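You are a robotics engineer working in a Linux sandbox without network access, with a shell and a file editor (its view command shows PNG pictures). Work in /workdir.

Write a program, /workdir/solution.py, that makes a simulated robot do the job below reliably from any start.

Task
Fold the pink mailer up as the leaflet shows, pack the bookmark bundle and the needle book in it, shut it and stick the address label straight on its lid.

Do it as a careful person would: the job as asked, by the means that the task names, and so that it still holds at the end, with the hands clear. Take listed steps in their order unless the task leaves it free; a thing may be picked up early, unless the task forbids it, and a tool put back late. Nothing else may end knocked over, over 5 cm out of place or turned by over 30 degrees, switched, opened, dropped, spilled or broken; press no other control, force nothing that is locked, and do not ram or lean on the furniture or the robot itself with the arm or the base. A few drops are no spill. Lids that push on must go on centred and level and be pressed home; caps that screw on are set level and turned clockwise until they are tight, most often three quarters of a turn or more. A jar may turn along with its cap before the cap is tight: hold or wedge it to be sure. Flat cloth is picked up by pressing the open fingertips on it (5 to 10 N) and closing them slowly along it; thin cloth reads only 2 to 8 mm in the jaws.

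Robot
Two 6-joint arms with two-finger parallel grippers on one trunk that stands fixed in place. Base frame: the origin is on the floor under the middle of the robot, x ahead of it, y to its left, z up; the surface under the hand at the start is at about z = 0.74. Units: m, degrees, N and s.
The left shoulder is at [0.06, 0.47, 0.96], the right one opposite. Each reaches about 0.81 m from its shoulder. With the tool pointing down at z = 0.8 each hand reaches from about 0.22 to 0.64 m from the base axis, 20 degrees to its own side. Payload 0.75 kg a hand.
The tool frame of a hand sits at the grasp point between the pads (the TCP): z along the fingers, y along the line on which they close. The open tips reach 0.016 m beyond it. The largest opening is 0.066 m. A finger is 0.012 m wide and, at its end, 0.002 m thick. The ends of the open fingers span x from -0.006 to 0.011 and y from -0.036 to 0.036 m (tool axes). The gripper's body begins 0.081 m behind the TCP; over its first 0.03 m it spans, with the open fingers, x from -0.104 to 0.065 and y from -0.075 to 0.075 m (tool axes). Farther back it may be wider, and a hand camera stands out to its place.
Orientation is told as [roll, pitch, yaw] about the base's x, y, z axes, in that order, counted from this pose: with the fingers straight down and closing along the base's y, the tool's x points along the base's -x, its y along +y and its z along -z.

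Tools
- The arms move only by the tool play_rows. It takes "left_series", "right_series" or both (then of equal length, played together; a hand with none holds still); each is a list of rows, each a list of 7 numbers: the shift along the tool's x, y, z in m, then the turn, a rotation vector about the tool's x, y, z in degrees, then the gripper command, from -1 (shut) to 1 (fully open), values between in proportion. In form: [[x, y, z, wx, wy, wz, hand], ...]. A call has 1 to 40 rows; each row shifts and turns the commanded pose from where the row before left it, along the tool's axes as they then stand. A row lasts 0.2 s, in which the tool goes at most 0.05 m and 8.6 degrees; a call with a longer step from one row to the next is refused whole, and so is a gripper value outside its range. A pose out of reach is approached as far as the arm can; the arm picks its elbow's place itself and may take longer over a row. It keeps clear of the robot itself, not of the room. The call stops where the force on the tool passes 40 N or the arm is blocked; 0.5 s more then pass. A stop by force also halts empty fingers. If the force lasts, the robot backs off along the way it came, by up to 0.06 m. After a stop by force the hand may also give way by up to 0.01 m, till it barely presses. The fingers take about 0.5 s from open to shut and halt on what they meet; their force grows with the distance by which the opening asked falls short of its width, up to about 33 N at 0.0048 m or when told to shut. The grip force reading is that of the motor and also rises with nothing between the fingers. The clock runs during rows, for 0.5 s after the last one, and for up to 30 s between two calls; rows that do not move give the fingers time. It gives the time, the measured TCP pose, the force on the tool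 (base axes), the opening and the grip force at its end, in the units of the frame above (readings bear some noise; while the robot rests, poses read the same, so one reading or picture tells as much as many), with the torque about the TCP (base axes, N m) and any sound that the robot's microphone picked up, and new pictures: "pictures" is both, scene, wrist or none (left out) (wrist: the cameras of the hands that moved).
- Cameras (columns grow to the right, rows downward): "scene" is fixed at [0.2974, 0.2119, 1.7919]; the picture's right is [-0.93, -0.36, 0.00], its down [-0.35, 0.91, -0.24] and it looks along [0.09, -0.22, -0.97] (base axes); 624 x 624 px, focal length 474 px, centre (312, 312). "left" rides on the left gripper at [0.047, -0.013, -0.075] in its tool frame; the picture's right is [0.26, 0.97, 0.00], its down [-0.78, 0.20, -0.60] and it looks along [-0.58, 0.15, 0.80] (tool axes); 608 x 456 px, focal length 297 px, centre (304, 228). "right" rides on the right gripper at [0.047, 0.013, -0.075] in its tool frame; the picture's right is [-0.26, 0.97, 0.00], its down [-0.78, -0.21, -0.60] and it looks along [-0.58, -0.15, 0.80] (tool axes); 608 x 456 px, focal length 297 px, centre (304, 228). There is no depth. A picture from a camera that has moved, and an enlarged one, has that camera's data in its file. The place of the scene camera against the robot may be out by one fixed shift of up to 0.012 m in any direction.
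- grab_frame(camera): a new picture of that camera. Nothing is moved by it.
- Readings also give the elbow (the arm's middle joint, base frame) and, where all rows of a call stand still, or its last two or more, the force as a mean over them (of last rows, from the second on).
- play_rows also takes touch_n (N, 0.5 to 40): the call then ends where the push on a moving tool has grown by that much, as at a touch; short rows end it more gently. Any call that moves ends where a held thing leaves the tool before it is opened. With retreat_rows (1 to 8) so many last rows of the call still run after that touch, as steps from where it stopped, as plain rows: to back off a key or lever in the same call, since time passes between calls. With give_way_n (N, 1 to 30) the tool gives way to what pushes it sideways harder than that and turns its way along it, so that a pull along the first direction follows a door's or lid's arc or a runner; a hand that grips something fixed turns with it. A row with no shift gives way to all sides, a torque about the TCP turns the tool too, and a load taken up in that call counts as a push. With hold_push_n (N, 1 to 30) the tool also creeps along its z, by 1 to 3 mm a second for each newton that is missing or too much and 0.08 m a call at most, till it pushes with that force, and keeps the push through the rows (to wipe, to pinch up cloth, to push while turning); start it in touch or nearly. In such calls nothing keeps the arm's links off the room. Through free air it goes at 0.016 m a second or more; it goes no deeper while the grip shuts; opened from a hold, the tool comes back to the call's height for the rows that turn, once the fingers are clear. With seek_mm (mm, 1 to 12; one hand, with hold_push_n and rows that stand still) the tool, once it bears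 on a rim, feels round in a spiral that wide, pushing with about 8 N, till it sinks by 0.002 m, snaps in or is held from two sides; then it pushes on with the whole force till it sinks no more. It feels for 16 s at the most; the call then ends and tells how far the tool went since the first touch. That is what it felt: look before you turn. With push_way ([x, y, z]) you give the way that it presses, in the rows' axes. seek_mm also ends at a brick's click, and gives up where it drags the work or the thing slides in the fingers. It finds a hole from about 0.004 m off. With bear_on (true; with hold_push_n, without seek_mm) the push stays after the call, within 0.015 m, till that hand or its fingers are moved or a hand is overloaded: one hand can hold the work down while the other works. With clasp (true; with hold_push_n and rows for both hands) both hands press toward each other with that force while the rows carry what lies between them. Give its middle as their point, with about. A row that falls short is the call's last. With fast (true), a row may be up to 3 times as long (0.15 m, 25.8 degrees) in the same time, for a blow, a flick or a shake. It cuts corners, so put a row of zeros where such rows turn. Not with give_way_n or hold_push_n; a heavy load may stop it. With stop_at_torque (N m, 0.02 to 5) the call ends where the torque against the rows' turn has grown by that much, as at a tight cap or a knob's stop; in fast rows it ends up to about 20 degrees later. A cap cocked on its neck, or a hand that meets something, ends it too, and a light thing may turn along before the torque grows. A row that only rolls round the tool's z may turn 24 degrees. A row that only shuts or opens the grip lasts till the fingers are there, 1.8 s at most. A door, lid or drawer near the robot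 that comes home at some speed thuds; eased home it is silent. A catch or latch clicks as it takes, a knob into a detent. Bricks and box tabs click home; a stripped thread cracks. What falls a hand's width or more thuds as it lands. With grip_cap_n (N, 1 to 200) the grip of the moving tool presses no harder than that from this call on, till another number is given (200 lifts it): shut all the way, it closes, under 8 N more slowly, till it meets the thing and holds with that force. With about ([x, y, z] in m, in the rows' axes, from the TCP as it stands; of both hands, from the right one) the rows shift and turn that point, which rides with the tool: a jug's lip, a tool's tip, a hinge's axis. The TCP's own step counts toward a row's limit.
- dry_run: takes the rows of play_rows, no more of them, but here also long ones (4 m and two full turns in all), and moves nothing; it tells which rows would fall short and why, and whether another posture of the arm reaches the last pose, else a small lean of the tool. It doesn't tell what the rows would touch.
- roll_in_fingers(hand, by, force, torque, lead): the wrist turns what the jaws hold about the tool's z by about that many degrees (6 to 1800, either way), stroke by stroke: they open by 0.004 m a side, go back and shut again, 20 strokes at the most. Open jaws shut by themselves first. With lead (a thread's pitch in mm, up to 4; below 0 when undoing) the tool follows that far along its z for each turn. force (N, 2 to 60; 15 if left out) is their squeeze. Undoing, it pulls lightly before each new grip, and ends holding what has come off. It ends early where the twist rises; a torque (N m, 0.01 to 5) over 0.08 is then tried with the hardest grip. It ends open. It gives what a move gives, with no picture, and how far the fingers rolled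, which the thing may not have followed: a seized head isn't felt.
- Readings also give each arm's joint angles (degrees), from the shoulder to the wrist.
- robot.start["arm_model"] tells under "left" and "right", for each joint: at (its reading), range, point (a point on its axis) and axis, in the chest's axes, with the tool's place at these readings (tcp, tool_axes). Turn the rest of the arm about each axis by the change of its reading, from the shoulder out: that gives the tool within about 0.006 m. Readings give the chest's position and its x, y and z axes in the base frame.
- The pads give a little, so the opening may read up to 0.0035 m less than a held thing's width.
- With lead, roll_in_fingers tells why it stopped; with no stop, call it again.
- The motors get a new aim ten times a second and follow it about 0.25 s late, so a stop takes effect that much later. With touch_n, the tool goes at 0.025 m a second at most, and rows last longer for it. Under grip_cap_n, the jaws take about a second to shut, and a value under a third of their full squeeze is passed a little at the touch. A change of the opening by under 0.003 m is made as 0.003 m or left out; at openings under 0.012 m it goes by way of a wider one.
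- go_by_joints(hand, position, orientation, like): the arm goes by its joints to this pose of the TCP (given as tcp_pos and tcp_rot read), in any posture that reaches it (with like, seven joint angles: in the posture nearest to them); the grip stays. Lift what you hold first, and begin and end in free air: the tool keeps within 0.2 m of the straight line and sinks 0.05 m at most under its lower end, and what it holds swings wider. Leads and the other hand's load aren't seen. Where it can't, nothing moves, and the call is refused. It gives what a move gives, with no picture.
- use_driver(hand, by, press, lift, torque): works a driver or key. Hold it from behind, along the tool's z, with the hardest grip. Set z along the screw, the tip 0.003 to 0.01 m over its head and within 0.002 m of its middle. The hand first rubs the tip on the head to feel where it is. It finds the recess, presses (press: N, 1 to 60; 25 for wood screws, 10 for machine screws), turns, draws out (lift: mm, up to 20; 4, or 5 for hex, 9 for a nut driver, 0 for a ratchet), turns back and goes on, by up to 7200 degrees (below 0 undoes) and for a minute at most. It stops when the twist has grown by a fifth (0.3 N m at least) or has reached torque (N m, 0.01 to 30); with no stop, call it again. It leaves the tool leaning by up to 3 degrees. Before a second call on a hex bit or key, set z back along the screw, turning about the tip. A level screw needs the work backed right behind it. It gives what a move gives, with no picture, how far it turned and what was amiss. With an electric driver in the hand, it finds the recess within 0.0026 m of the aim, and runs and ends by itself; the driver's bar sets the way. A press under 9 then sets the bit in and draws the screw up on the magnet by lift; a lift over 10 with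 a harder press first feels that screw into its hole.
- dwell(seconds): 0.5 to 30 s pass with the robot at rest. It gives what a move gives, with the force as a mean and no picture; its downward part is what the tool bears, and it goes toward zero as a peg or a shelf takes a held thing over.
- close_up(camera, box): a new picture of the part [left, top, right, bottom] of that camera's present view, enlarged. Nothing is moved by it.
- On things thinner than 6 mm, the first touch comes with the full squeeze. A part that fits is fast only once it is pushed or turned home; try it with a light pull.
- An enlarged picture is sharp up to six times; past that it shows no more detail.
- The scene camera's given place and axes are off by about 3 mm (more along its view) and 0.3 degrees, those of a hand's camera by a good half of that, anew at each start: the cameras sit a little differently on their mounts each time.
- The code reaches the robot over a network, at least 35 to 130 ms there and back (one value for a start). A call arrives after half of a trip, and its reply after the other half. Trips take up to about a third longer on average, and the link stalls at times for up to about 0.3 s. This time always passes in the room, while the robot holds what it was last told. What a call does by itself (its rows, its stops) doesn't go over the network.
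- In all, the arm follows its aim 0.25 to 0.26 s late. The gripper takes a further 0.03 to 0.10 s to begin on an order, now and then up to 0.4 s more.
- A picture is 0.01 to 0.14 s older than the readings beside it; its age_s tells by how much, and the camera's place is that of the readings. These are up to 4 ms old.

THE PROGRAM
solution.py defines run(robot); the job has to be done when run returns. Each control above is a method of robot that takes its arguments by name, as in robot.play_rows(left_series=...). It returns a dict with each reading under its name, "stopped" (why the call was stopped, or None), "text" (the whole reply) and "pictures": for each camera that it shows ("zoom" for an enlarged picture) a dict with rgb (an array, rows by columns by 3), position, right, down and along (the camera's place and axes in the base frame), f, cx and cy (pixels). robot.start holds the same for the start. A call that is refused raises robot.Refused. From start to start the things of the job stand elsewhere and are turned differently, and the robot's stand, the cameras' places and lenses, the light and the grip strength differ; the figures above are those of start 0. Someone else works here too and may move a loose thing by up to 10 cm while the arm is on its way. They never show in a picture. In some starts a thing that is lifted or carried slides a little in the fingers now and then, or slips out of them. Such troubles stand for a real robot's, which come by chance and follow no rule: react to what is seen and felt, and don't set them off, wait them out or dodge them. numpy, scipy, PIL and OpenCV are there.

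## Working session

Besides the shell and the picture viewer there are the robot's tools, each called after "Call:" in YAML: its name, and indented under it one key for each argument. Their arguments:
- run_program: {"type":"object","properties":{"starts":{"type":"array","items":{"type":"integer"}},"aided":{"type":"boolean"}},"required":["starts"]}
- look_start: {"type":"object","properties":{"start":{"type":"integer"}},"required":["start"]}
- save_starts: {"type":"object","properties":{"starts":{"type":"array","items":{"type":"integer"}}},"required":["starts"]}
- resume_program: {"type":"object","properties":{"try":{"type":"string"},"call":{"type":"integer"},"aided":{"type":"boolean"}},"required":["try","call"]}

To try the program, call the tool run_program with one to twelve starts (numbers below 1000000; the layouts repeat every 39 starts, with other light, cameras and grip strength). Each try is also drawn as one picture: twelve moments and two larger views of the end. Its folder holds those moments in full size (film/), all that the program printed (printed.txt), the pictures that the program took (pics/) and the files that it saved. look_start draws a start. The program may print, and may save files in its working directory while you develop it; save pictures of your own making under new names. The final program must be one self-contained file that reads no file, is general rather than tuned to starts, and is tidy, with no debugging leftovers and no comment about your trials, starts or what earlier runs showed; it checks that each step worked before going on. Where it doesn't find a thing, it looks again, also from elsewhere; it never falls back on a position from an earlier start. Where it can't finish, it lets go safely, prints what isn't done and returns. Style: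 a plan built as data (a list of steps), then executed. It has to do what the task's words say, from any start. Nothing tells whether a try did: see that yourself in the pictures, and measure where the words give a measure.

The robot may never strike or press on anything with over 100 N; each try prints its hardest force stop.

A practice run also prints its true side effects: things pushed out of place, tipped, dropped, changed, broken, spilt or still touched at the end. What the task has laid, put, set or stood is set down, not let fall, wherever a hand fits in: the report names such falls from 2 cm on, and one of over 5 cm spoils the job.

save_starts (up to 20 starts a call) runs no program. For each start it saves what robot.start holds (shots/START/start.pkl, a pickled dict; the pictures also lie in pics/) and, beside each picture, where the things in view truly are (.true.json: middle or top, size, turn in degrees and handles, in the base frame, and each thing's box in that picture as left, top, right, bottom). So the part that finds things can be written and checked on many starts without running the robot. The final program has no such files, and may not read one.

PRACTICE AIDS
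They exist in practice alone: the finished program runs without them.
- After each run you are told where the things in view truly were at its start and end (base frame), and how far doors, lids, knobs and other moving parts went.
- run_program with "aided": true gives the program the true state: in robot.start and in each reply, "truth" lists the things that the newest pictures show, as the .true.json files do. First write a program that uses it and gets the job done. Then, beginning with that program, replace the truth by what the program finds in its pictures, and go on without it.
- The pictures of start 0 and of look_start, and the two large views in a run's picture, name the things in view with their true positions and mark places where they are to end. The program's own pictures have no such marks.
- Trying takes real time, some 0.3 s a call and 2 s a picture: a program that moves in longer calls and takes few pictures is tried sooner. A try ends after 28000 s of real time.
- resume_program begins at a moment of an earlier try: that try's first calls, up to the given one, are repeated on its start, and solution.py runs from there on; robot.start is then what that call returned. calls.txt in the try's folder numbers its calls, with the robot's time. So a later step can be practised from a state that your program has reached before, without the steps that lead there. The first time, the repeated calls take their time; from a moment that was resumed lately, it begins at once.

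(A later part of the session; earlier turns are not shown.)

```bash
cd /workdir; cat src/a_geom.py src/b_arms.py
```

```text
"""Folds the pink mailer, packs it, shuts it and sticks the address label on its lid.

Lengths are in mm, angles in degrees, forces in N; a pose is a 4 x 4 matrix. The mailer's frame lies on the table
under the middle of its base, with X to its right and Y toward its lid. The job is the list PLAN at the end.
"""
import re
from collections import namedtuple
import cv2
import numpy as np
from scipy.ndimage import map_coordinates
from scipy.optimize import least_squares
from scipy.spatial import cKDTree
from scipy.spatial.transform import Rotation
## Poses
EX,EY,EZ=np.eye(3)
DOWN=np.diag([-1.,1,-1])
def sind(a): return np.sin(np.radians(a))
def cosd(a): return np.cos(np.radians(a))
def atan2d(y,x): return np.degrees(np.arctan2(y,x))
def wrap(a): return (a+180)%360-180
def unit(v): return np.array(v,float)/np.linalg.norm(v)
def pose(p=(0,0,0),R=None):
    T=np.eye(4); T[:3,3]=p
    if R is not None: T[:3,:3]=R
    return T
def shift(x,y,z): return pose((x,y,z))
def Rx(a): c,n=cosd(a),sind(a); return np.array([[1,0,0,0],[0,c,-n,0],[0,n,c,0],[0,0,0,1.]])
def Ry(a): c,n=cosd(a),sind(a); return np.array([[c,0,n,0],[0,1,0,0],[-n,0,c,0],[0,0,0,1.]])
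def Rz(a): c,n=cosd(a),sind(a); return np.array([[c,-n,0,0],[n,c,0,0],[0,0,1,0],[0,0,0,1.]])
def rotation(vector): return cv2.Rodrigues(np.radians(np.array(vector,float)))[0]
def rotvec(R): return Rotation.from_matrix(R).as_rotvec(degrees=True)
def twist(x): return pose(x[:3],rotation(x[3:6]))
def inv(T): return pose(-T[:3,:3].T@T[:3,3],T[:3,:3].T)
def at(T,points): return np.asarray(points,float)@T[:3,:3].T+T[:3,3]
def yaw_of(T): return atan2d(T[1,0],T[0,0])
def between(A,B,t): return pose(A[:3,3]*(1-t)+B[:3,3]*t,A[:3,:3]@rotation(t*rotvec(A[:3,:3].T@B[:3,:3])))
def apart(A,B):
    """The distance and the angle between two poses."""
    return np.linalg.norm(A[:3,3]-B[:3,3]),np.degrees(np.arccos(np.clip((np.sum(A[:3,:3]*B[:3,:3])-1)/2,-1,1)))
def up(T,d): return shift(0,0,d)@T
def back(T,d): return T@shift(0,0,-d)
def moved(T,frame,*d):
    """T shifted by d along the axes of frame."""
    return pose(frame[:3,:3]@d)@T
def hand(point,along,closing,camera,offset=0):
    """The pose of the fingertips, with the big camera housing toward camera.

    The place that lies offset from their middle along the closing line is at point.
    """
    z=unit(along); y=unit(np.array(closing,float)-z*np.dot(closing,z)); T=pose(point,np.c_[np.cross(y,z),y,z])@shift(0,-offset,0)
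    return T@Rz(180) if T[:3,0]@camera>0 else T
def lean(tilt,azimuth): return np.array([-sind(tilt)*cosd(azimuth),-sind(tilt)*sind(azimuth),-cosd(tilt)])
def outline(polygon,step):
    """Points along a polygon and its direction at each."""
    points,ways=[],[]; polygon=np.array(polygon,float)
    for a,b in zip(polygon,np.roll(polygon,-1,0)):
        n=max(1,int(np.linalg.norm(b-a)/step)); points.append(a+np.outer((np.arange(n)+.5)/n,b-a)); ways.append(np.tile(unit(b-a),(n,1)))
    return np.vstack(points),np.vstack(ways)
## Arm kinematics
HANDS=('left','right')
SIDE={'left':-1,'right':1}
OTHER={'left':'right','right':'left'}
SHOULDER={'left':np.array([60.,470,960]),'right':np.array([60.,-470,960])}
UPPER,ELBOW,FORE,WRIST=300.,59.6,300.,199.8
LIMITS=np.array([[-175,175],[-104,70],[2,178],[-175,175],[-105,126],[-175,175.]])
TIP=shift(2.5,0,16)  # the middle of the fingertips, seen from the TCP
def read_pose(reply,h): return pose(np.array(reply[h+'_tcp_pos'])*1000,Rotation.from_euler('xyz',reply[h+'_tcp_rot'],degrees=True).as_matrix()@DOWN)
def read_joints(reply,h): sg=SIDE[h]; return np.array(reply[h+'_joint angles'])[[0,1,3,4,5,6]]*[sg,1,1,sg,1,sg]
def links(h,q):
    """The frames behind the six joints; the last one is the TCP's."""
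    waist=pose(SHOULDER[h])@Rz(q[0]); upper=waist@Ry(q[1]); elbow=upper@shift(ELBOW,0,UPPER)@Ry(q[2]); fore=elbow@shift(0,0,FORE)@Rz(q[3]); wrist=fore@Ry(q[4])
    return waist,upper,elbow,fore,wrist,wrist@Rz(q[5])@shift(0,0,WRIST)
def fk(h,q): return links(h,q)[5]
def jacobian(h,q,point):
    """The speed of a point of the hand and the axis of turn for each joint."""
    frames=links(h,q); axes=np.array([F[:3,k] for F,k in zip(frames,(2,1,1,2,1,2))])
    return np.cross(axes,point-np.array([F[:3,3] for F in frames])).T,axes.T
def ik(h,T):
    """The two postures that put the TCP at T, with the wrist bent either way; none if it is too far."""
    w=T[:3,3]-WRIST*T[:3,2]-SHOULDER[h]; reach=np.linalg.norm(w); upper=np.hypot(UPPER,ELBOW); kink=atan2d(ELBOW,UPPER)
    if not 50<reach<upper+FORE-.5: return []
    bend=np.degrees(np.arccos((reach**2-upper**2-FORE**2)/(2*upper*FORE)))
    arm=[atan2d(w[1],w[0]),atan2d(np.hypot(w[0],w[1]),w[2])-atan2d(FORE*sind(bend),upper+FORE*cosd(bend))-kink,bend+kink]
    R=(Rz(arm[0])@Ry(arm[1]+arm[2]))[:3,:3].T@T[:3,:3]
    a,b,c=atan2d(R[1,2],R[0,2]),atan2d(np.hypot(R[0,2],R[1,2]),R[2,2]),atan2d(R[2,1],-R[2,0])
    return [np.array([*arm,a,b,c]),np.array([*arm,wrap(a+180),-b,wrap(c+180)])]
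def refine(h,T,q):
    """The posture next to q that puts the TCP at T."""
    for _ in range(3):
        F=fk(h,q); speed,axes=jacobian(h,q,F[:3,3]); J=np.vstack([np.radians(speed),3*axes]); miss=np.r_[T[:3,3]-F[:3,3],3*rotvec(T[:3,:3]@F[:3,:3].T)]
        q=q+np.linalg.solve(J.T@J+.05*np.eye(6),J.T@miss)
    return q
## Driving the soft arms
PLAY=np.array([.13,.60,.35,.12,.12,.10])  # how far friction lets each joint trail its command
STIFFNESS=np.radians([150,530,450,156,74,21.])*1000  # N mm a degree
class Trouble(Exception):
    """A step went otherwise than it should."""
class OutOfReach(Trouble):
    """An arm cannot take a pose."""
# A way is a list of poses and of these. What is left out stays as it is.
To=namedtuple('To','pose width force',defaults=(None,None))
Swing=namedtuple('Swing','posture')
Grip=namedtuple('Grip','width rows',defaults=(3,))
Push=namedtuple('Push','down')
class Arm:
    """One arm. Its posture reads q, is wanted at q_wanted and is commanded to q_told."""
    def __init__(s,h,reply):
        s.h=h; s.offset=np.zeros(6); s.mount=np.eye(4); s.heading=np.zeros(6); s.holds=None; s.carries=None; s.held_width=0
        s.read(reply); s.width=s.opening; s.resync()
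    def read(s,reply): s.q=refine(s.h,read_pose(reply,s.h),read_joints(reply,s.h)); s.opening=reply[s.h+'_opening']*1000
    def resync(s): s.q_told=s.q.copy(); s.q_wanted=s.q.copy(); s.force=np.zeros(3)
    def tip(s,q=None): return fk(s.h,(s.q if q is None else q)+s.offset)@TIP
    def goal(s): return s.tip(s.q_wanted)
    def lag(s): return (s.goal()-s.tip())[:3,3]
    def lacking(s,way):
        """The push along way that would take the fingertips to where they are wanted."""
        J=way@jacobian(s.h,s.q+s.offset,s.tip()[:3,3])[0]; return way@s.lag()/np.radians(J@(J/STIFFNESS))
    def solve(s,T,near=None,bend=0):
        """The posture for a pose of the fingertips: with the wrist bent that way, or else next to near."""
        found=[q-s.offset for q in ik(s.h,T@inv(TIP))]; found=[q for q in found if np.all(q>LIMITS[:,0]+1.5) and np.all(q<LIMITS[:,1]-1.5)]
        if not found: raise OutOfReach(f'the {s.h} hand cannot reach {T[:3,3].round()}')
        near=s.q_wanted if near is None else near
        return min(found,key=lambda q:-bend*q[4] if bend else np.abs(q-near).sum())
    def swing(s,start,end):
        """Postures from start to end, a row apart. The forearm rolls only while the wrist is bent."""
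        t=np.linspace(0,1,101); fine=start+np.outer(t,end-start)
        share=np.cumsum(np.minimum(np.abs(fine[:,4]),20)**2+1); roll=start[3]+(end[3]-start[3])*(share-share[0])/(share[-1]-share[0])
        fine[:,5]=np.clip(fine[:,5]+fine[:,3]-roll,-173,173); fine[:,3]=roll
        tips=[s.tip(q) for q in fine[::10]]; gaps=np.array([apart(A,B) for A,B in zip(tips,tips[1:])])
        rows=np.r_[0,np.cumsum(np.max([gaps[:,0]/35,gaps[:,1]/6.5,np.abs(np.diff(fine[::10],axis=0)).max(1)/9],0))]+t[::10]*1e-6
        picks=np.interp(np.linspace(0,rows[-1],int(rows[-1])+2)[1:],rows,t[::10])
        return np.array([np.interp(picks,t,joint) for joint in fine.T]).T
    def line(s,q,end,speed,turn):
        """Postures along the straight line from q to the pose end, each with its share of the way."""
        start=s.tip(q); length,angle=apart(start,end); n=np.ceil(max(length/(speed*.2),angle/(turn*.2),1)); t=0
        while t<1-1e-9:
            step=min(1/n,1-t)
            while np.abs((ahead:=s.solve(between(start,end,t+step),q))-q).max()>=9:
                step/=2
                if step<.02/n: raise OutOfReach(f'the {s.h} wrist cannot follow to {end[:3,3].round()}')
            t,q=t+step,ahead
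            yield t,q
    def plan(s,way,speed,turn):
        """The posture, opening and force for each row of a way."""
        states=[(s.q_wanted,s.width,s.force)]
        for part in way:
            q,width,force=states[-1]
            if isinstance(part,Grip): states+=[(q,part.width,force)]*part.rows
            elif isinstance(part,Push): states+=[(q,width,force*(1-t)-t*part.down*EZ) for t in (1/3,2/3,1)]
            elif isinstance(part,Swing): states+=[(x,width,force) for x in s.swing(q,part.posture)]
            else:
                part=part if isinstance(part,To) else To(part)
                wider=0 if part.width is None else part.width-width; end=force if part.force is None else np.array(part.force,float)
                states+=[(x,width+t*wider,force*(1-t)+t*end) for t,x in s.line(q,part.pose,speed,turn)]
        return states[1:]
    def rows(s,states):
        """The rows that lead the soft, sticky joints through these states."""
        rows=[]; s.q_expected=s.q.copy()
        for q,width,force in states:
            load=jacobian(s.h,q+s.offset,s.tip(q)[:3,3])[0].T@force/STIFFNESS
            change=np.where(np.abs(q-s.q_wanted)>.03,q-s.q_wanted,load) if force.any() else q-s.q_expected
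            moving=np.abs(change)>(.005 if force.any() else .03)
            s.heading=np.where(moving,np.sign(change),s.heading); s.q_expected=np.where(moving,q,s.q_expected)
            told=q+PLAY*s.heading+load; start=fk(s.h,s.q_told); length,angle=apart(start,fk(s.h,told)); excess=max(length/48,angle/8.3)
            if excess>1: told=s.q_told+(told-s.q_told)*.97/excess
            step=inv(start)@fk(s.h,told)
            rows.append(np.r_[step[:3,3]/1000,rotvec(step[:3,:3]),np.clip(width/33-1,-1,1)].tolist())
            s.q_told,s.q_wanted,s.force,s.width=told,q,force,width
        return rows
    def trim(s):
        """Learns from a move through free air how far the robot's command has drifted from q_told."""
        drift=between(np.eye(4),inv(fk(s.h,s.q_expected))@fk(s.h,s.q),.7); s.q_told=refine(s.h,fk(s.h,s.q_told)@drift,s.q_told)
class Rig:
    """The robot and what is known of the things before it."""
    def __init__(s,robot):
        s.robot=robot; s.arm={h:Arm(h,robot.start) for h in HANDS}; s.scene=robot.start['pictures']['scene']; s.scene_pose=camera_pose(s.scene)
        s.mailer=None; s.folds=dict.fromkeys(PANELS,0); s.things={}; s.clicked=False
    def call(s,name,**arguments):
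        try: reply=getattr(s.robot,name)(**arguments)
        except s.robot.Refused as reason: raise Trouble(f'the robot refused: {reason}') from None
        if 'left_tcp_pos' in reply:
            for arm in s.arm.values(): arm.read(reply)
        s.clicked|='click' in reply.get('text','')
        return reply
    def play(s,states,free=False,wait=0,**options):
        """Plays rows for one or both hands. Any stop lets both arms go slack, so their pushes are taken up again."""
        n=max(map(len,states.values()))+wait; states={h:x+x[-1:]*(n-len(x)) for h,x in states.items()}; done=0
        while done<n:
            stop=s.call('play_rows',**{h+'_series':s.arm[h].rows(x[done:done+40]) for h,x in states.items()},**options)['stopped']
            if not stop: done+=40; continue
            if 'left the tool' not in stop:
                for arm in s.arm.values(): arm.resync()
                raise Trouble('a hand was stopped')
            for arm in s.arm.values(): arm.q_told=arm.q.copy()
            idle={h+'_series':arm.rows([(arm.q_wanted,arm.width,arm.force)]*2) for h,arm in s.arm.items() if h not in states}
            if idle: s.call('play_rows',**idle)
            done=min(done+int(re.search(r'row (\d+)',stop+' row 1')[1])-1,n-1)
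        for h in states:
            if free and not s.arm[h].force.any(): s.arm[h].trim()
    def move(s,h,*way,speed=60,turn=25,**how): s.play({h:s.arm[h].plan(way,speed,turn)},**how)
    def settle(s,h): s.move(h,Grip(s.arm[h].width,2),free=True)
    def move_together(s,ends,rows):
        """Both hands go straight to their ends in step."""
        states={h:[] for h in ends}
        for h,end in ends.items():
            arm=s.arm[h]; q=arm.q_wanted
            for t in np.linspace(0,1,rows+1)[1:]:
                q=arm.solve(between(arm.goal(),end.pose,t),q); states[h].append((q,arm.width,arm.force*(1-t)+t*np.array(end.force)))
        s.play(states)
```

```bash
cd /workdir; cat src/c_mailer.py src/d_room.py src/f_hold.py
```

```text
## The mailer
TABLE=740
THICK=2.8
LETTER={'left':'L ','right':'R '}
def mirrored(half): return half+[(-x,y) for x,y in half[::-1]]
def make_panels():
    """For each panel: its parent, a point on its crease, the way from there into it, and its outline when flat."""
    ear=[(87.4,54.5),(130.5,54.5),(134.6,58.8),(134.6,92.3),(109.5,106.7),(87.4,108.2)]
    panels={'base':(None,None,None,mirrored([(90.8,-51.5),(90.8,51.5)])),
     'front':('base',(0,-51.5),(0,-1),mirrored([(.01,-99.3),(5.5,-100.8),(9.5,-104.8),(11,-110.3),(88,-110.3),(88,-51.5)])),
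     'back':('base',(0,51.5),(0,1),mirrored([(88,51.5),(88,110.5)])),
     'lid':('back',(0,110.5),(0,1),mirrored([(80,110.5),(80,209.9)])),
     'tuck':('lid',(0,209.9),(0,1),mirrored([(74.8,209.9),(74.8,241),(73,248.8),(68.2,255.8),(61.2,260.3),(53,262)]))}
    for h in HANDS:
        side,sg=LETTER[h],SIDE[h]
        flaps=[('front ear','front',87.4,[(x,-y) for x,y in ear[::-1]]),('back ear','back',87.4,ear),
         ('outer','base',90.8,[(90.8,-53),(149.8,-53),(149.8,53),(90.8,53)]),('top',side+'outer',149.8,[(149.8,-48.7),(156.6,-48.7),(156.6,48.7),(149.8,48.7)]),
         ('inner',side+'top',156.6,[(156.6,-48.4),(213.3,-45.6),(213.3,-10),(216.2,-8),(216.2,8),(213.3,10),(213.3,45.6),(156.6,48.4)]),
         ('wing','lid',79.5,[(79.5,112),(86.5,113.7),(94.7,117),(102.7,122.2),(112.7,131.6),(120.6,141.6),(129.1,155),(129.1,185.5),(79.5,203)])]
        for name,parent,crease,polygon in flaps: panels[side+name]=(parent,(sg*crease,0),(sg,0),[(sg*x,y) for x,y in polygon][::sg])
    return panels
PANELS=make_panels()
def folded(name,folds):
    """Takes points of the flat panel to where they are with these crease angles."""
    parent,point,way,_=PANELS[name]
    if parent is None: return np.eye(4)
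    crease=shift(*point,THICK/2)
    return folded(parent,folds)@crease@pose(R=rotation(folds.get(name,0)*np.array([way[1],-way[0],0])))@inv(crease)
def fill(polygon,step=8):
    low,high=np.min(polygon,0),np.max(polygon,0); grid=np.mgrid[low[0]:high[0]:step,low[1]:high[1]:step].reshape(2,-1).T
    inside=[p for p in grid if cv2.pointPolygonTest(np.array(polygon,'f4'),tuple(p.tolist()),False)>=0]; points=np.vstack([*inside,outline(polygon,step)[0]])
    return np.c_[points,np.full(len(points),THICK/2)]
CARD={name:fill(panel[3]) for name,panel in PANELS.items()}
def card_points(folds): return np.vstack([at(folded(name,folds),points) for name,points in CARD.items()])
def on_table(x,y,yaw): return shift(x,y,TABLE)@Rz(yaw)
def spring_back(angle):
    """Where a crease comes to rest after it was bent this far."""
    return .55*(angle-8)
## Room for the hands
def shell(x,y,z,step=14):
    """Points on the faces of a box."""
    axes=[np.linspace(a,b,int((b-a)/step)+2) for a,b in(x,y,z)]; points=np.array(np.meshgrid(*axes)).reshape(3,-1).T
    return points[np.any([np.isin(points[:,i],axes[i][[0,-1]]) for i in range(3)],0)]
def finger_points():
    points=[]
    for depth in(0,10,22,36,53,70,85):
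        across=np.linspace(np.interp(depth,[0,75],[-5.8,-32]),np.interp(depth,[0,55,70],[5.8,16,26]),2+depth//30)
        points+=[(x,y,-depth) for x in across for y in(0,np.interp(depth,[0,53,70],[2.2,24,26]))]
    return np.array(points)
FINGER=finger_points()
BODY=np.vstack([shell((-32,20),(-77,77),(-117,-88)),shell((20,62),(-30,30),(-108,-83)),shell((-122,-60),(-27,27),(-155,-110)),shell((-30,26),(-28,28),(-235,-117),20)])
FOREARM=shell((-25,25),(-25,25),(-300,10),25)
PLATFORM=(shift(-130,0,825),np.array([300,700,40]))  # what the arms stand on: middle and half sizes
def fingers(width): one=FINGER+[0,max(width,0)/2,0]; return np.vstack([one,one*[1,-1,1]])
def arm_points(h,q,width):
    frames=links(h,q); return np.vstack([at(frames[5]@TIP,np.vstack([fingers(width),BODY])),at(frames[3],FOREARM)])
def box_room(box,points):
    d=np.abs(at(inv(box[0]),points))-box[1]; return (np.linalg.norm(np.maximum(d,0),axis=1)+np.minimum(d.max(1),0)).min()
def leaflet_room(points): return ((points-[575,0,TABLE])@[-sind(60),0,cosd(60)]).min()
def ease(rig,h,poses,avoid=None):
    """Rates how much room and reach a hand has along these poses, and tells which way its wrist must bend."""
    poses=[x.pose if isinstance(x,To) else x for x in poses]
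    path=[between(A,B,t) for A,B in zip(poses,poses[1:]) for t in(0,.25,.5,.75)]+poses[-1:]; postures=[ik(h,T@inv(TIP)) for T in path]
    if not all(postures): return -99,0
    q=np.array(postures)-rig.arm[h].offset
    spare=np.min([np.minimum(q-LIMITS[:,0],LIMITS[:,1]-q).min(2),np.abs(q[...,4])-10,(q[...,2]-25)/2],0).min(0)
    spare[np.abs(np.diff(q,axis=0,prepend=q[:1])).max((0,2))>90]=-50
    body,tips=[np.vstack([at(T,points) for T in path[::2]]) for points in(BODY,fingers(66))]
    room=[box_room(PLATFORM,body)]+[min(box_room(box,body),3*box_room(box,tips)) for box in rig.things.values()]
    if avoid is not None: room.append(avoid.query(np.vstack([body,tips]),distance_upper_bound=60)[0].min()-8)
    return min(2*spare.max(),*room),(1,-1)[spare.argmax()]
def first_good(options,rate,enough=16):
    """The rating and the first option that rates well enough, or else the best one."""
    best=(-np.inf,None)
    for option in options:
        rating=rate(option)
        if rating>=enough: return enough,option
        if rating>best[0]: best=rating,option
    return best
def place_for(rig,work,folds,stay=False):
    """A place for the mailer where there is room for work: pairs of a hand and poses in the mailer's frame."""
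    card=card_points(folds); aim=rig.mailer[1,3] if stay else 20
    grid=[(x,y,yaw) for x in(370,355,385,340) for y in range(-100,221,10) for yaw in(-90,-100,-80,-110)]
    grid.sort(key=lambda p:2*abs(p[0]-370)+abs(p[1]-aim)+5*abs(p[2]+90)); best=[-np.inf]
    def rate(M):
        rating=min(3*box_room(box,at(M,card)) for box in rig.things.values())
        for h,poses in work:
            if rating<=best[0]: break
            rating=min(rating,ease(rig,h,[M@T for T in poses])[0])
        best[0]=max(best[0],rating)
        return rating
    if stay and rate(rig.mailer)>=11: return rig.mailer
    rating,place=first_good((on_table(*p) for p in grid),rate,20)
    dev('place',round(rating),place[:2,3],round(yaw_of(place)))
    return place
def room_test(rig,h):
    """A function that tells how far a posture of this arm keeps from everything."""
    other=rig.arm[OTHER[h]]; arm=cKDTree(arm_points(other.h,other.q_wanted+other.offset,other.opening))
    card=cKDTree(at(rig.mailer,card_points(rig.folds)) if rig.mailer is not None else np.zeros((1,3)))
    def room(q,width):
        points=arm_points(h,q+rig.arm[h].offset,width)
        return min(card.query(points,distance_upper_bound=40)[0].min(),arm.query(points,distance_upper_bound=60)[0].min()-15,points[:,2].min()-TABLE,leaflet_room(points),
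                   box_room(PLATFORM,points[:-len(FOREARM)]),*[box_room(box,points) for box in rig.things.values()])
    return room
def travel(rig,h,T,bend=0,width=None,then=()):
    """Takes a free hand to T by the shortest of some routes that keeps clear of everything."""
    arm=rig.arm[h]; room=room_test(rig,h); outward=-SIDE[h]; width=arm.width if width is None else width; widest=max(width,arm.width)
    start,end=arm.q_wanted,arm.solve(T,bend=bend)
    def exits(q):
        yield []
        here=arm.tip(q)
        for way_out in(up(here,60),back(here,60),shift(0,60*outward,70)@here,shift(-50,40*outward,80)@here,up(back(here,70),80),shift(-30,130*outward,130)@here):
            try: near=arm.solve(way_out,q)
            except OutOfReach: continue
            if np.abs(near-q).max()<60: yield [near]
    def aside(q): return np.r_[-8*outward,-5,100,q[3:]]
    pairs=[(a,b) for a in exits(start) for b in exits(end)]
    routes=[[*a,*b,end] for a,b in pairs]+[[*a,aside((a or [start])[0]),aside((b or [end])[0]),*b,end] for a,b in pairs]
    routes.sort(key=lambda route:np.abs(np.diff([start,*route],axis=0)*[2,2,2,1,1,.5]).max(1).sum()+10*len(route))
    ends=[(arm.tip(q)[:3,3],room(q,widest)-3) for q in(start,end)]; legs={}
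    def needed(q): return min(25,*[there+.2*np.linalg.norm(arm.tip(q)[:3,3]-place) for place,there in ends])
    def margin(route):
        for a,b in zip([start,*route],route):
            key=a.tobytes()+b.tobytes()
            if key not in legs: legs[key]=min(room(q,widest)-needed(q) for q in arm.swing(a,b))
            yield legs[key]
    spare,route=first_good(routes,lambda route:min(margin(route)),0)
    dev('tight way',h,round(spare),when=spare<0)
    rig.move(h,Grip(width,1),*map(Swing,route),*then,speed=100,free=True)
## Holding and moving the mailer
# Hand poses are written for the right hand in the mailer's frame; sg = -1 mirrors them for the left one.
def posed(frame,sg,point,along,closing,camera,offset=0):
    mirror=np.array([sg,1,1]); return frame@hand(mirror*point,mirror*along,mirror*closing,mirror*camera,offset)
def stand(M,sg,point,tilt,azimuth,roll):
    """Shut fingers on a point, leaning toward azimuth (0: their own side, 90: the lid)."""
    along=lean(tilt,azimuth); top=-lean(90-tilt,azimuth+180)
    camera=cosd(roll)*top+sind(roll)*np.array([-sind(azimuth),cosd(azimuth),0]); T=posed(M,sg,np.array(point,float),along,np.cross(along,camera),camera)
    return up(T,np.abs(T[2,:2])@[5.8,2.2])
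def wall_grip(M,sg,wall):
    """Fingers astride the front wall, or the side wall that is nearest, from above."""
    if wall=='front': return posed(M,sg,np.array([48,-51.5,26]),lean(20,0),EY,-EX)
    return posed(M,sg,np.array([87.4,-6,20]),lean(25,-90),EX,-EY)
def approach(rig,h,poses,width,*angles,then=()):
    """Takes a hand to the first of the poses that it is to go through, and looks at the mailer once more."""
    let_go(rig,h); start=poses[0].pose if isinstance(poses[0],To) else poses[0]
    travel(rig,h,start,ease(rig,h,poses)[1],width,then); rig.settle(h); look(rig,*angles)
def pinch(rig,h,thickness,what,slack=2.5,**how):
    """Shuts the fingers and checks that they hold something this thick."""
    arm=rig.arm[h]; arm.held_width=thickness; rig.move(h,Grip(0,5),**how)
    dev('pinch',what,round(arm.opening,1))
    if abs(arm.opening-thickness)>slack: raise Trouble(f'the fingers missed the {what}')
def unpinch(rig,h,width,*then,**how):
    rig.arm[h].held_width=0; rig.move(h,Push(0),Grip(width),*then,grip_cap_n=200,**how)
def hold_floor(rig,h,spot,force=25,onward=()):
    """One hand pins the mailer's base to the table."""
    arm=rig.arm[h]
    if arm.holds==spot: return
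    T=stand(rig.mailer,SIDE[h],*spot); approach(rig,h,[up(T,40),T,*onward],0,then=[up(T,12)])
    T=stand(rig.mailer,SIDE[h],*spot); rig.move(h,up(T,6),T,Push(force),speed=20); arm.holds=spot; look(rig)
def hold_wall(rig,h,wall):
    """One hand takes the mailer by a wall."""
    arm=rig.arm[h]
    if arm.holds==wall: return
    T=wall_grip(rig.mailer,SIDE[h],wall); approach(rig,h,[back(T,62),T],30)
    T=wall_grip(rig.mailer,SIDE[h],wall); rig.move(h,back(T,45),T); arm.holds=wall
    pinch(rig,h,THICK if wall=='front' else 9.6,wall+' wall')
def let_go(rig,h):
    arm=rig.arm[h]; holds,arm.holds=arm.holds,None
    if holds in('front','side'): unpinch(rig,h,28,back(arm.goal(),62))
    elif holds: rig.move(h,Push(0),back(arm.goal(),25),speed=100)
def park(rig,h):
    let_go(rig,h); T=stand(on_table(300,0,-90),SIDE[h],(400,0,170),5,30,90)
    if apart(T,rig.arm[h].goal())[0]>5: travel(rig,h,T,1)
def make_room(rig,work,h,wall):
    """Drags the mailer by a wall, if need be, to where there is room for the work."""
    look(rig)
    for _ in range(2):
        goal=place_for(rig,[*work,(h,[wall_grip(np.eye(4),SIDE[h],wall)])],rig.folds,stay=True)
        if goal is rig.mailer: return
        park(rig,OTHER[h]); hold_wall(rig,h,wall)
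        T=goal@inv(rig.mailer)@rig.arm[h].goal(); rig.mailer=goal; rig.move(h,Push(1),T,Push(22 if wall=='side' else 1),turn=15); look(rig,slack=3)
SIDE_SPOT=((55,-4,3),32,-5,-140)
def steady(rig,h,*works):
    """Makes room for these runs of poses of one hand, and has the other one hold the mailer."""
    holder=OTHER[h]; work=[(h,poses) for poses in works]
    if rig.folds[LETTER[holder]+'outer']>80:
        make_room(rig,work,holder,'side')
        if rig.arm[holder].holds!='side': park(rig,h); hold_wall(rig,holder,'side')
        if rig.arm[holder].force[2]>-20: rig.move(holder,Push(22)); look(rig)
    elif rig.arm[holder].holds!=SIDE_SPOT:
        make_room(rig,[*work,(holder,[stand(np.eye(4),SIDE[holder],*SIDE_SPOT)])],h,'front'); park(rig,h); hold_floor(rig,holder,SIDE_SPOT)
def withdraw(rig):
    """After a mishap, takes the hands out of the mailer: first the working one, then the one that holds it."""
    for h in sorted(HANDS,key=lambda h:rig.arm[h].holds is not None):
        arm=rig.arm[h]
        try:
            if arm.holds: let_go(rig,h)
            elif not arm.carries and room_test(rig,h)(arm.q,arm.opening)<15:
                arm.resync(); unpinch(rig,h,max(arm.opening,min(arm.opening+25,40)),back(arm.goal(),60))
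        except Trouble as trouble: print(f'While drawing back: {trouble}.')
```

```bash
cd /workdir; cat src/g_fold.py
```

```text
## Folding
Edge=namedtuple('Edge','point outward span camera grip angle')
WING_EDGE=Edge((129.1,168),EX,56,EY,6,24)
EAR_EDGE=Edge((134.6,-77),EX,53,EY,6,28)
SIDE_EDGE=Edge((213.3,-22),EX,58,-EY,11,29)
def pry_pose(M,sg,edge,angle,width,side=0):
    """The inner fingertip stands beside a crease; the hand is turned about it by angle and leans sideways by side."""
    out=edge.outward; along=(sind(angle)*out-cosd(angle)*EZ)*cosd(side)+sind(side)*edge.camera
    T=posed(M,sg,np.array([*edge.point,2.6])-edge.span*out,along,cosd(angle)*out+sind(angle)*EZ,edge.camera,-width/2)
    return T@shift(-5.8*np.sign(side),0,0)
def pry_poses(M,sg,edge,side=0):
    down=pry_pose(M,sg,edge,-2,edge.span+8,side); return [up(down,40),down,pry_pose(M,sg,edge,edge.angle,edge.span,side)]
def pry(rig,h,name,edge,side=0):
    """Starts a flat flap: one fingertip stands beside its crease, the other takes its cut edge and lifts it."""
    arm=rig.arm[h]; width=min(66,edge.span+9)
    def place(angle,width): return pry_pose(rig.mailer,SIDE[h],edge,angle,width,side)
    approach(rig,h,pry_poses(rig.mailer,SIDE[h],edge,side),width,then=[up(place(-2,width),14)])
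    rig.move(h,up(place(-2,width),6),place(-2,width),Push(2*edge.grip+4),speed=20); dev('lag',arm.lag().round(1))
    rig.move(h,To(place(-2,edge.span+1),0)); pinch(rig,h,edge.span,'edge of the '+name,7,wait=3,grip_cap_n=edge.grip)
    span=arm.opening; arm.q_wanted=arm.solve(place(-2,span)); rig.folds[name]=edge.angle
    rig.move(h,place(edge.angle,span),turn=15,wait=2); lifted=arm.opening>span-8; dev('pried',round(arm.opening,1),angles=name)
    arm.held_width=0; rig.folds[name]=spring_back(edge.angle)*lifted; rig.move(h,Grip(66),Push(0),up(place(edge.angle,span),40),grip_cap_n=200)
    if not lifted: raise Trouble(f'the {name} slipped off the finger')
Key=namedtuple('Key','angle x radius depth slope swing width')
def wall_pose(M,sg,wall,key):
    """The pad behind a long wall: its tip at x, radius from the crease and depth into the card."""
    out=EY if wall=='back' else -EY; along=-cosd(key.slope)*(cosd(key.swing)*EX+sind(key.swing)*out)-sind(key.slope)*EZ
    return posed(M@folded(wall,{wall:key.angle}),sg,key.x*EX+(51.5+key.radius)*out+key.depth*EZ,along,EZ,out-.3*EX,-key.width/2)
def wall_keys(*rows): return [Key(*row) for row in rows]
def key_at(keys,angle): return Key(angle,*[np.interp(angle,[key.angle for key in keys],column) for column in list(zip(*keys))[1:]])
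UNDER_WING=wall_keys((0,135,116,2,42,-12,66),(0,118,116,2,42,-12,66))
LIFT_BACK=wall_keys((2,68,110,3,36,-10,66),(15,68,100,-3,26,-4,66),(30,72,82,0,12,8,66),(45,72,66,0,4,20,50),(60,72,53,0,0,28,20))
PINCH_BACK=Key(60,72,53,0,0,28,THICK)
UNDER_EAR=wall_keys((0,150,26,5,42,-15,66),(1,124,26,4,42,-15,66),(0,105,42,5,44,-15,66))
OVERFOLD={'back':wall_keys((45,72,53,0,4,22,40),(61,72,50,0,0,25,20),(80,72,50,0,0,25,20),(101,72,50,0,-8,25,24),(119,72,50,0,-16,25,28),(130,72,50,0,-24,20,28),(141,72,50,0,-34,15,28),(150,72,50,0,-44,10,28),(157,72,50,0,-49,5,28),(158,72,50,0,-49,5,28)),
 'front':wall_keys((45,58,52,0,10,22,50),(63,52,52,0,1,30,28),(77,48,52,0,-4,30,28),(91,48,52,0,-8,30,28),(105,48,52,0,-15,30,29),(118,48,52,0,-21,30,30),(131,48,52,0,-27,30,31),(141,48,52,0,-33,30,31),(150,48,52,0,-41,30,31),(154,48,52,0,-44,30,31),(154.1,48,52,0,-44,30,31))}
LIFT_SPOTS=[((10,-5,3),35,-30,0),((10,-5,3),45,-20,0),((15,0,3),25,15,-30),((0,12,3),15,-15,30),((0,24,3),25,-30,30),((0,24,3),15,-60,0)]
EAR_SPOT=((30,0,3),20,-25,-120)
OVERFOLD_SPOT={'back':((0,-18,3),38,-75,-90),'front':((72,21,3),45,0,100)}
def crease_moment(wall,angle):
    """What it takes to bend a long wall this far for the first time, in N mm."""
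    return 14*min(angle,.45*angle+4.4)+np.interp(angle,[122,138,158],[0,200,500] if wall=='back' else [0,0,300])
def push_wall(rig,h,wall,keys,rest=None,inward=0,across=0):
    """Pushes a long wall through these keys with the force that its crease needs, adding to it where the hand lags."""
    arm=rig.arm[h]; extra=0
    for key in keys:
        R=(rig.mailer@folded(wall,{wall:key.angle}))[:3,:3]; rig.folds[wall]=key.angle
        need=(crease_moment(wall,key.angle) if rest is None else 14*(key.angle-rest))/key.radius
        force=R@[-SIDE[h]*across*need*sind(key.angle)**2,-inward if wall=='back' else inward,need+extra+1e-3]
        rig.move(h,To(wall_pose(rig.mailer,SIDE[h],wall,key),key.width,force),speed=40,turn=15); extra=np.clip(extra+.8*arm.lacking(R[:,2]),-3,7)
        dev('push',key.angle,round(extra,1),force=h)
def reach_behind(rig,h,wall,keys):
    """Brings a finger behind a wall that stands partly raised; returns the keys that are still to go."""
    key=key_at(keys,rig.folds[wall]-2); ear=min(0,47*sind(rig.folds[LETTER[h]+wall+' ear']))
    way=[key._replace(x=150,depth=ear-8,width=50),key._replace(x=115,depth=ear-8,width=50),key._replace(depth=-5,width=50)]; later=[k for k in keys if k.angle>key.angle+4]
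    approach(rig,h,[wall_pose(rig.mailer,SIDE[h],wall,k) for k in way+later],50)
    rig.move(h,*[wall_pose(rig.mailer,SIDE[h],wall,k) for k in way])
    return later
def overfold(rig,h,wall,keys):
    """Bends a long wall far past upright and keeps it there a while, so that it springs back to upright."""
    push_wall(rig,h,wall,keys,inward=3.5,across=.6*(wall=='front')); dev('overfolded',angles=wall); rig.call('dwell',seconds=30)
    push_wall(rig,h,wall,[key_at(OVERFOLD[wall],125)._replace(width=34),key_at(OVERFOLD[wall],91)._replace(width=38)],rest=88)
    T=wall_pose(rig.mailer,SIDE[h],wall,key_at(OVERFOLD[wall],86)._replace(depth=-22,width=44)); rig.move(h,To(T,44,(0,0,0)),back(T,100))
    rig.folds.update({wall:85,'L '+wall+' ear':-22,'R '+wall+' ear':-22})
    if wall=='back': rig.folds['lid']=-30
def ear_pinch(M,sg,wall_angle,ear_angle,swing,width=THICK):
    """The pads lie on the faces of a front ear, close to its crease."""
    ear='LR'[sg>0]+' front ear'; frame=M@folded(ear,{'front':wall_angle,ear:ear_angle})
    return posed(frame,sg,np.array([102,-93.5,0]),-cosd(swing)*EX+sind(swing)*EY,EZ,-EY,-width/2)
LIFT_FRONT=[(0,47,-15),(10,46,-12),(25,42,-3),(45,30,12),(70,18,24),(92,12,28)]
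def wall_work(h):
    """What has to fit in while the two long walls are folded, the back one by this hand."""
    M=np.eye(4); sg=SIDE[h]
    work=[(h,[wall_pose(M,sg,'back',key) for key in[PINCH_BACK,*OVERFOLD['back'][2:-1:2]]]),(OTHER[h],[stand(M,-sg,*OVERFOLD_SPOT['back'])]),('left',pry_poses(M,-1,EAR_EDGE))]
    work+=[('left',[wall_pose(M,-1,'front',UNDER_EAR[0])]+[ear_pinch(M,-1,*key) for key in LIFT_FRONT]),('left',[wall_pose(M,-1,'front',key) for key in OVERFOLD['front'][:-1:3]])]
    return work+[('right',[stand(M,1,*spot)]) for spot in(EAR_SPOT,OVERFOLD_SPOT['front'])]
def plan_back(rig,h):
    """How well this hand can raise the back wall: a rating, the hand, its lean in prying, the holder's spot and the goal."""
    M=rig.mailer; sg=SIDE[h]; goal=place_for(rig,wall_work(h),{'back':60})
    prying,side=first_good((0,15,25,35),lambda side:ease(rig,h,pry_poses(M,sg,WING_EDGE,side))[0])
    lifting=ease(rig,h,[wall_pose(M,sg,'back',key) for key in UNDER_WING+LIFT_BACK]+[wall_pose(goal,sg,'back',key) for key in OVERFOLD['back'][1::3]])[0]
    holding,spot=first_good(LIFT_SPOTS,lambda spot:ease(rig,OTHER[h],[up(stand(M,-sg,*spot),70),stand(M,-sg,*spot),stand(goal,-sg,*OVERFOLD_SPOT['back'])])[0])
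    dev('plan',h,round(prying),round(lifting),round(holding),side,spot)
    return min(prying,lifting,holding)-side/20+2*(h=='left'),h,side,spot,goal
def raise_back(rig):
    """Starts the back wall by way of a lid wing, and slides the blank by that wall to where there is room to work."""
    _,h,side,spot,goal=max((plan_back(rig,h) for h in HANDS),key=lambda plan:plan[0]); holder=OTHER[h]; sg=SIDE[h]; arm=rig.arm[h]; wing=LETTER[h]+'wing'
    held_at=stand(goal,-sg,*OVERFOLD_SPOT['back']); park(rig,holder)
    if rig.folds['back']<8:
        pry(rig,h,wing,WING_EDGE,side); keys=UNDER_WING+LIFT_BACK
        poses=[wall_pose(rig.mailer,sg,'back',key) for key in keys]+[wall_pose(goal,sg,'back',key) for key in OVERFOLD['back'][1::3]]
        travel(rig,h,up(poses[0],60),ease(rig,h,poses)[1]); hold_floor(rig,holder,spot,18,[held_at])
        rig.move(h,up(wall_pose(rig.mailer,sg,'back',keys[0]),6),free=True); rig.settle(h)
    else:
        hold_floor(rig,holder,spot,18,[held_at]); keys=reach_behind(rig,h,'back',LIFT_BACK)
    push_wall(rig,h,'back',keys); rig.folds[wing]=10; look(rig,'back','lid')
    if rig.folds['back']<40: raise Trouble('the back wall did not come up')
    rig.move(h,To(wall_pose(rig.mailer,sg,'back',PINCH_BACK),4),speed=10); pinch(rig,h,THICK,'back wall')
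    slide=goal@inv(rig.mailer); rig.mailer=goal; rig.move(holder,Push(12))
    rig.move_together({h:To(slide@arm.goal(),None,slide[:3,:3]@arm.force),holder:To(held_at,None,(0,0,-12))},30)
    rig.move(holder,Push(27)); rig.arm[holder].holds=OVERFOLD_SPOT['back']; arm.held_width=0; rig.move(h,Grip(20)); look(rig,'back','lid',slack=3)
    return h
def fold_back(rig):
    look(rig,'back','lid')
    if rig.folds['back']<42: h=raise_back(rig); keys=OVERFOLD['back'][1:]
    else:
        h='left'; park(rig,h); hold_floor(rig,'right',OVERFOLD_SPOT['back'],27); keys=reach_behind(rig,h,'back',OVERFOLD['back'])
    overfold(rig,h,'back',keys)
def raise_front(rig):
    """Starts the front wall by its left ear."""
    h='left'; ear='L front ear'; arm=rig.arm[h]; park(rig,'right')
    if rig.folds['front']<7: pry(rig,h,ear,EAR_EDGE)
    keys=[key._replace(angle=max(key.angle,rig.folds['front']-3)) for key in UNDER_EAR]; lift=[key for key in LIFT_FRONT if key[0]>keys[0].angle+3]; start=(keys[0].angle,*LIFT_FRONT[0][1:])
    poses=[wall_pose(rig.mailer,-1,'front',key) for key in keys]+[ear_pinch(rig.mailer,-1,*key) for key in lift]
    travel(rig,h,shift(0,30,60)@poses[0],ease(rig,h,poses)[1],66); hold_floor(rig,'right',EAR_SPOT)
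    rig.move(h,up(wall_pose(rig.mailer,-1,'front',keys[0]),4),free=True); rig.settle(h)
    rig.folds[ear]=47; rig.move(h,*[wall_pose(rig.mailer,-1,'front',key) for key in keys],ear_pinch(rig.mailer,-1,*start,66),To(ear_pinch(rig.mailer,-1,*start,4),4),speed=40); pinch(rig,h,THICK,'front ear')
    for key in lift:
        rig.folds.update({'front':key[0],ear:key[1]}); normal=(rig.mailer@folded('front',rig.folds))[:3,2]
        rig.move(h,To(ear_pinch(rig.mailer,-1,*key),None,normal*crease_moment('front',key[0])/42),speed=40,turn=15); dev('lift',key[0],round(arm.opening,1),angles='front',force=h)
    rig.folds.update({'front':45,ear:20}); T=ear_pinch(rig.mailer,-1,45,22,16); rig.move(h,To(T,None,(0,0,0))); unpinch(rig,h,26,back(T,55)); look(rig,'front',slack=2)
def fold_front(rig):
    look(rig,'front')
    if rig.folds['front']<33: raise_front(rig)
    if rig.folds['front']<33: raise Trouble('the front wall did not come up')
    hold_floor(rig,'right',OVERFOLD_SPOT['front'],26); overfold(rig,'left','front',reach_behind(rig,'left','front',OVERFOLD['front']))
def wall_stands(rig,wall):
    look(rig,wall,'lid',slack=3); return rig.folds[wall]>=79
# The fingers pass astride a long wall: x of the tips, how far the inner pad is before the card, the opening.
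EAR_WAY=[(155,-32,14),(116,-32,14),(120,6,26),(110,26,34),(92,32,38),(76,31,37),(72,34,30),(65,28,24),(61,17,13)]
EAR_WAY_OUT=[(72,40,36),(80,46,43),(92,50,50),(110,46,50),(140,40,50)]
def ear_way(M,sg,wall,angle,keys): return [To(wall_pose(M,sg,wall,Key(angle,x,28,gap-width,0,32,width)),width) for x,gap,width in keys]
def fold_ear(rig,h,wall):
    """Sweeps an ear in with the inner finger and squeezes it toward its wall, so that it springs back to square."""
    ear=LETTER[h]+wall+' ear'; steady(rig,h,*side_work(h,'ears'))
    def way(keys): return ear_way(rig.mailer,SIDE[h],wall,rig.folds[wall],keys)
    approach(rig,h,way(EAR_WAY),14,wall)
    for keys,angle,speed in((EAR_WAY[:6],100,50),(EAR_WAY[6:8],135,30),(EAR_WAY[8:],160,15)): rig.folds[ear]=angle; rig.move(h,*way(keys),speed=speed)
    rig.call('dwell',seconds=6); dev('squeezed',round(rig.arm[h].opening,1),angles=ear,force=h); rig.folds[ear]=94; rig.move(h,*way(EAR_WAY_OUT),speed=40)
def ear_is_in(rig,h,wall):
    ear=LETTER[h]+wall+' ear'; look(rig,ear); return rig.folds[ear]>80
def side_pose(M,sg,x,z,slope,camera,offset):
    """The fingers point in across a side of the blank and down by slope; the tip of one pad is at x, z."""
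    return posed(M,sg,np.array([x,-3*(camera[1]<0),z]),-cosd(slope)*EX-sind(slope)*EZ,sind(slope)*EX-cosd(slope)*EZ,camera,offset)
def hook_way(M,sg,keys): return [side_pose(M,sg,x,z,slope,EY,33) for x,z,slope in keys]
def roll_way(M,sg,keys): return [To(side_pose(M,sg,x,z,slope,-EY,-width/2),width) for x,z,slope,width in keys]
HOOK=[(223,34,57),(223,4,57),(204,4,55),(189,14,46),(177,38,35),(151,69,28),(122,87,28),(92,92,28)]
UNHOOK=[(130,83,28),(165,60,30),(215,62,34)]
ROLL_UP=[(205,68,84,66),(170,76,80,66),(135,90,74,66),(100,88,72,66),(80,84,72,66)]
ROLL_IN=[(67,72,72,62),(61,56,72,52),(53,44,76,54),(62,39,84,42),(70,36,94,33),(73,34,101,29)]
ROLL_SHUT=[(76,35,100,24),(80,36,94,16),(83,36,89,10),(83,39,86,10)]
ROLL_DOWN=[(83,28,91,10),(83,20,92,10),(83,13,92,10)]
def side_work(h,stage):
    """The runs of poses for a stage of the work on one side; the left side is done in one place."""
    M=np.eye(4); sg=SIDE[h]
    stages={'ears':[[to.pose for to in ear_way(M,sg,wall,87,EAR_WAY[::2])] for wall in('front','back')],'pry':[pry_poses(M,sg,SIDE_EDGE)],
            'hook':[hook_way(M,sg,HOOK[1::2]+UNHOOK[-1:])],'roll':[[to.pose for to in roll_way(M,sg,ROLL_UP[::2]+ROLL_IN[2::3]+ROLL_DOWN[-1:])]]}
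    return stages[stage] if h=='right' else sum(stages.values(),[])
def raise_side(rig,h):
    """Gets a finger under a side of the blank and breaks the crease of its outer wall."""
    side=LETTER[h]; sg=SIDE[h]
    steady(rig,h,*side_work(h,'pry')); pry(rig,h,side+'inner',SIDE_EDGE); steady(rig,h,*side_work(h,'hook'))
    way=hook_way(rig.mailer,sg,HOOK); approach(rig,h,way,66,then=[up(way[1],10)])
    way=hook_way(rig.mailer,sg,HOOK); rig.folds.update({side+'outer':84,side+'top':6,side+'inner':16}); rig.move(h,up(way[1],3),*way[1:],speed=50); dev('hooked',angles=side+'outer',force=h)
    rig.folds.update({side+'outer':44,side+'top':4,side+'inner':14}); rig.move(h,*hook_way(rig.mailer,sg,UNHOOK),speed=80)
def side_is_raised(rig,h):
    side=LETTER[h]; look(rig,side+'outer',side+'inner'); return rig.folds[side+'outer']>30
def roll_side(rig,h):
    """Rolls a side over the ears, squeezes the double wall shut and slides down it till the tab clicks into its slot."""
    side=LETTER[h]; arm=rig.arm[h]; steady(rig,h,*side_work(h,'roll'))
    def way(keys): return roll_way(rig.mailer,SIDE[h],keys)
    approach(rig,h,way(ROLL_UP+ROLL_IN+ROLL_DOWN),66); rig.clicked=False
    rig.folds.update({side+'outer':90,side+'top':10,side+'inner':23}); rig.move(h,*way(ROLL_UP),speed=50)
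    rig.folds.update({side+'top':90,side+'inner':45,side+'front ear':90,side+'back ear':90})
    for to in way(ROLL_IN): rig.move(h,to,speed=30,turn=20); dev('roll',angles=(side+'outer',side+'top',side+'inner'),force=h)
    rig.folds[side+'inner']=90; arm.held_width=9.6
    for to in way(ROLL_SHUT):
        rig.move(h,To(to.pose,0),Grip(0),speed=10,turn=10,grip_cap_n=24); dev('shut',round(arm.opening,1),angles=(side+'outer',side+'top',side+'inner'),force=h)
        if arm.opening<10.5: break
    for to in way(ROLL_DOWN):
        if rig.clicked or arm.opening>12: break
        rig.move(h,to.pose,speed=15); dev('down',round(arm.opening,1),rig.clicked,angles=(side+'outer',side+'top',side+'inner'),force=h)
    above,over,on_top=way([(84,75,90,10),(85.5,69,90,0),(85.5,62,90,0)]); unpinch(rig,h,24,above.pose)
    if not rig.clicked: rig.folds.update({side+'outer':52,side+'top':55,side+'inner':55}); raise Trouble('the tab did not click into its slot')
    rig.move(h,over,Grip(0,2)); rig.move(h,on_top,Push(30),Grip(0,2),Push(0),up(over.pose,10),speed=15)
def side_is_locked(rig,h):
    outer=LETTER[h]+'outer'; look(rig,outer); return rig.folds[outer]>80
def turn_flap(rig,h,name,grip,angle,rest,seconds):
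    """Pinches a flap of the lid and turns it by angle; grip gives the hand's pose for each angle of the flap."""
    start=rig.folds[name]; turns=np.linspace(start,angle,5)[1:]
    approach(rig,h,[back(grip(start),55),*map(grip,[start,*turns])],50,'lid',name); start=rig.folds[name]
    rig.move(h,back(grip(start),45),grip(start)); pinch(rig,h,THICK,name)
    for rig.folds[name] in turns: rig.move(h,grip(rig.folds[name]),turn=20)
    rig.call('dwell',seconds=seconds); dev('turned',angles=name); rig.folds[name]=rest
    rig.move(h,grip((angle+rest)/2),grip(rest+2)); unpinch(rig,h,30,back(grip(rest+2),58))
def tuck_pose(M,folds,angle): return posed(M@folded('tuck',dict(folds,tuck=angle)),1,np.array([52,233.9,THICK/2]),-cosd(25)*EX-sind(25)*EY,EZ,EY)
def fold_tuck(rig):
    look(rig,'lid','tuck'); poses=[tuck_pose(np.eye(4),rig.folds,angle) for angle in(0,60,120)]; steady(rig,'right',[back(poses[0],55),*poses])
    turn_flap(rig,'right','tuck',lambda angle:tuck_pose(rig.mailer,rig.folds,angle),120,66,10)
def tuck_is_bent(rig):
    look(rig,'lid','tuck'); return rig.folds['tuck']>55
def wing_pose(M,sg,folds,angle):
    wing='LR'[sg>0]+' wing'; return posed(M@folded(wing,{**folds,wing:angle}),sg,np.array([99.5,160,THICK/2]),-sind(55)*EX-cosd(55)*EY,EZ,EY)
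def lid_way(M,sg,folds,keys):
    """Both pads lie along the lid: x of their tips, how far the front one is before the card, the opening, the push."""
    frame=M@folded('lid',folds)
    return [To(posed(frame,sg,np.array([x,160.5,gap-width]),-cosd(35)*EX-sind(35)*EY,EZ,EY-.3*EX,-width/2),width,-sg*push*M[:3,0]) for x,gap,width,push in keys]
WING_WAY=[(140,28,40,0),(106,28,40,0),(94,36,48,3),(79,38,48,7),(65,35,41,8),(55,28,30,5),(48,18,17,0),(47,15,14,0)]
WING_WAY_OUT=[(56,36,40,0),(70,48,54,0),(84,54,62,0),(102,54,62,0),(140,46,62,0)]
def fold_wing(rig,h):
    """Turns a wing of the lid in, then squeezes it toward the lid, so that it springs back to a little past square."""
    wing=LETTER[h]+'wing'; sg=SIDE[h]; look(rig,'lid',wing); turns=[wing_pose(np.eye(4),sg,rig.folds,angle) for angle in(0,55,108)]
    steady(rig,h,[back(turns[0],55),*turns],[to.pose for to in lid_way(np.eye(4),sg,rig.folds,WING_WAY[::3])])
    if rig.folds[wing]<45: turn_flap(rig,h,wing,lambda angle:wing_pose(rig.mailer,sg,rig.folds,angle),108,55,3)
    approach(rig,h,lid_way(rig.mailer,sg,rig.folds,WING_WAY),40,'lid')
    for to,rig.folds[wing] in zip(lid_way(rig.mailer,sg,rig.folds,WING_WAY),(55,55,70,90,110,130,150,156)): rig.move(h,to,speed=30)
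    rig.call('dwell',seconds=5); dev('squeezed',angles=wing); rig.folds[wing]=96; rig.move(h,*lid_way(rig.mailer,sg,rig.folds,WING_WAY_OUT),speed=40)
def wing_is_in(rig,h):
    wing=LETTER[h]+'wing'; look(rig,'lid',wing); return rig.folds[wing]>88
```

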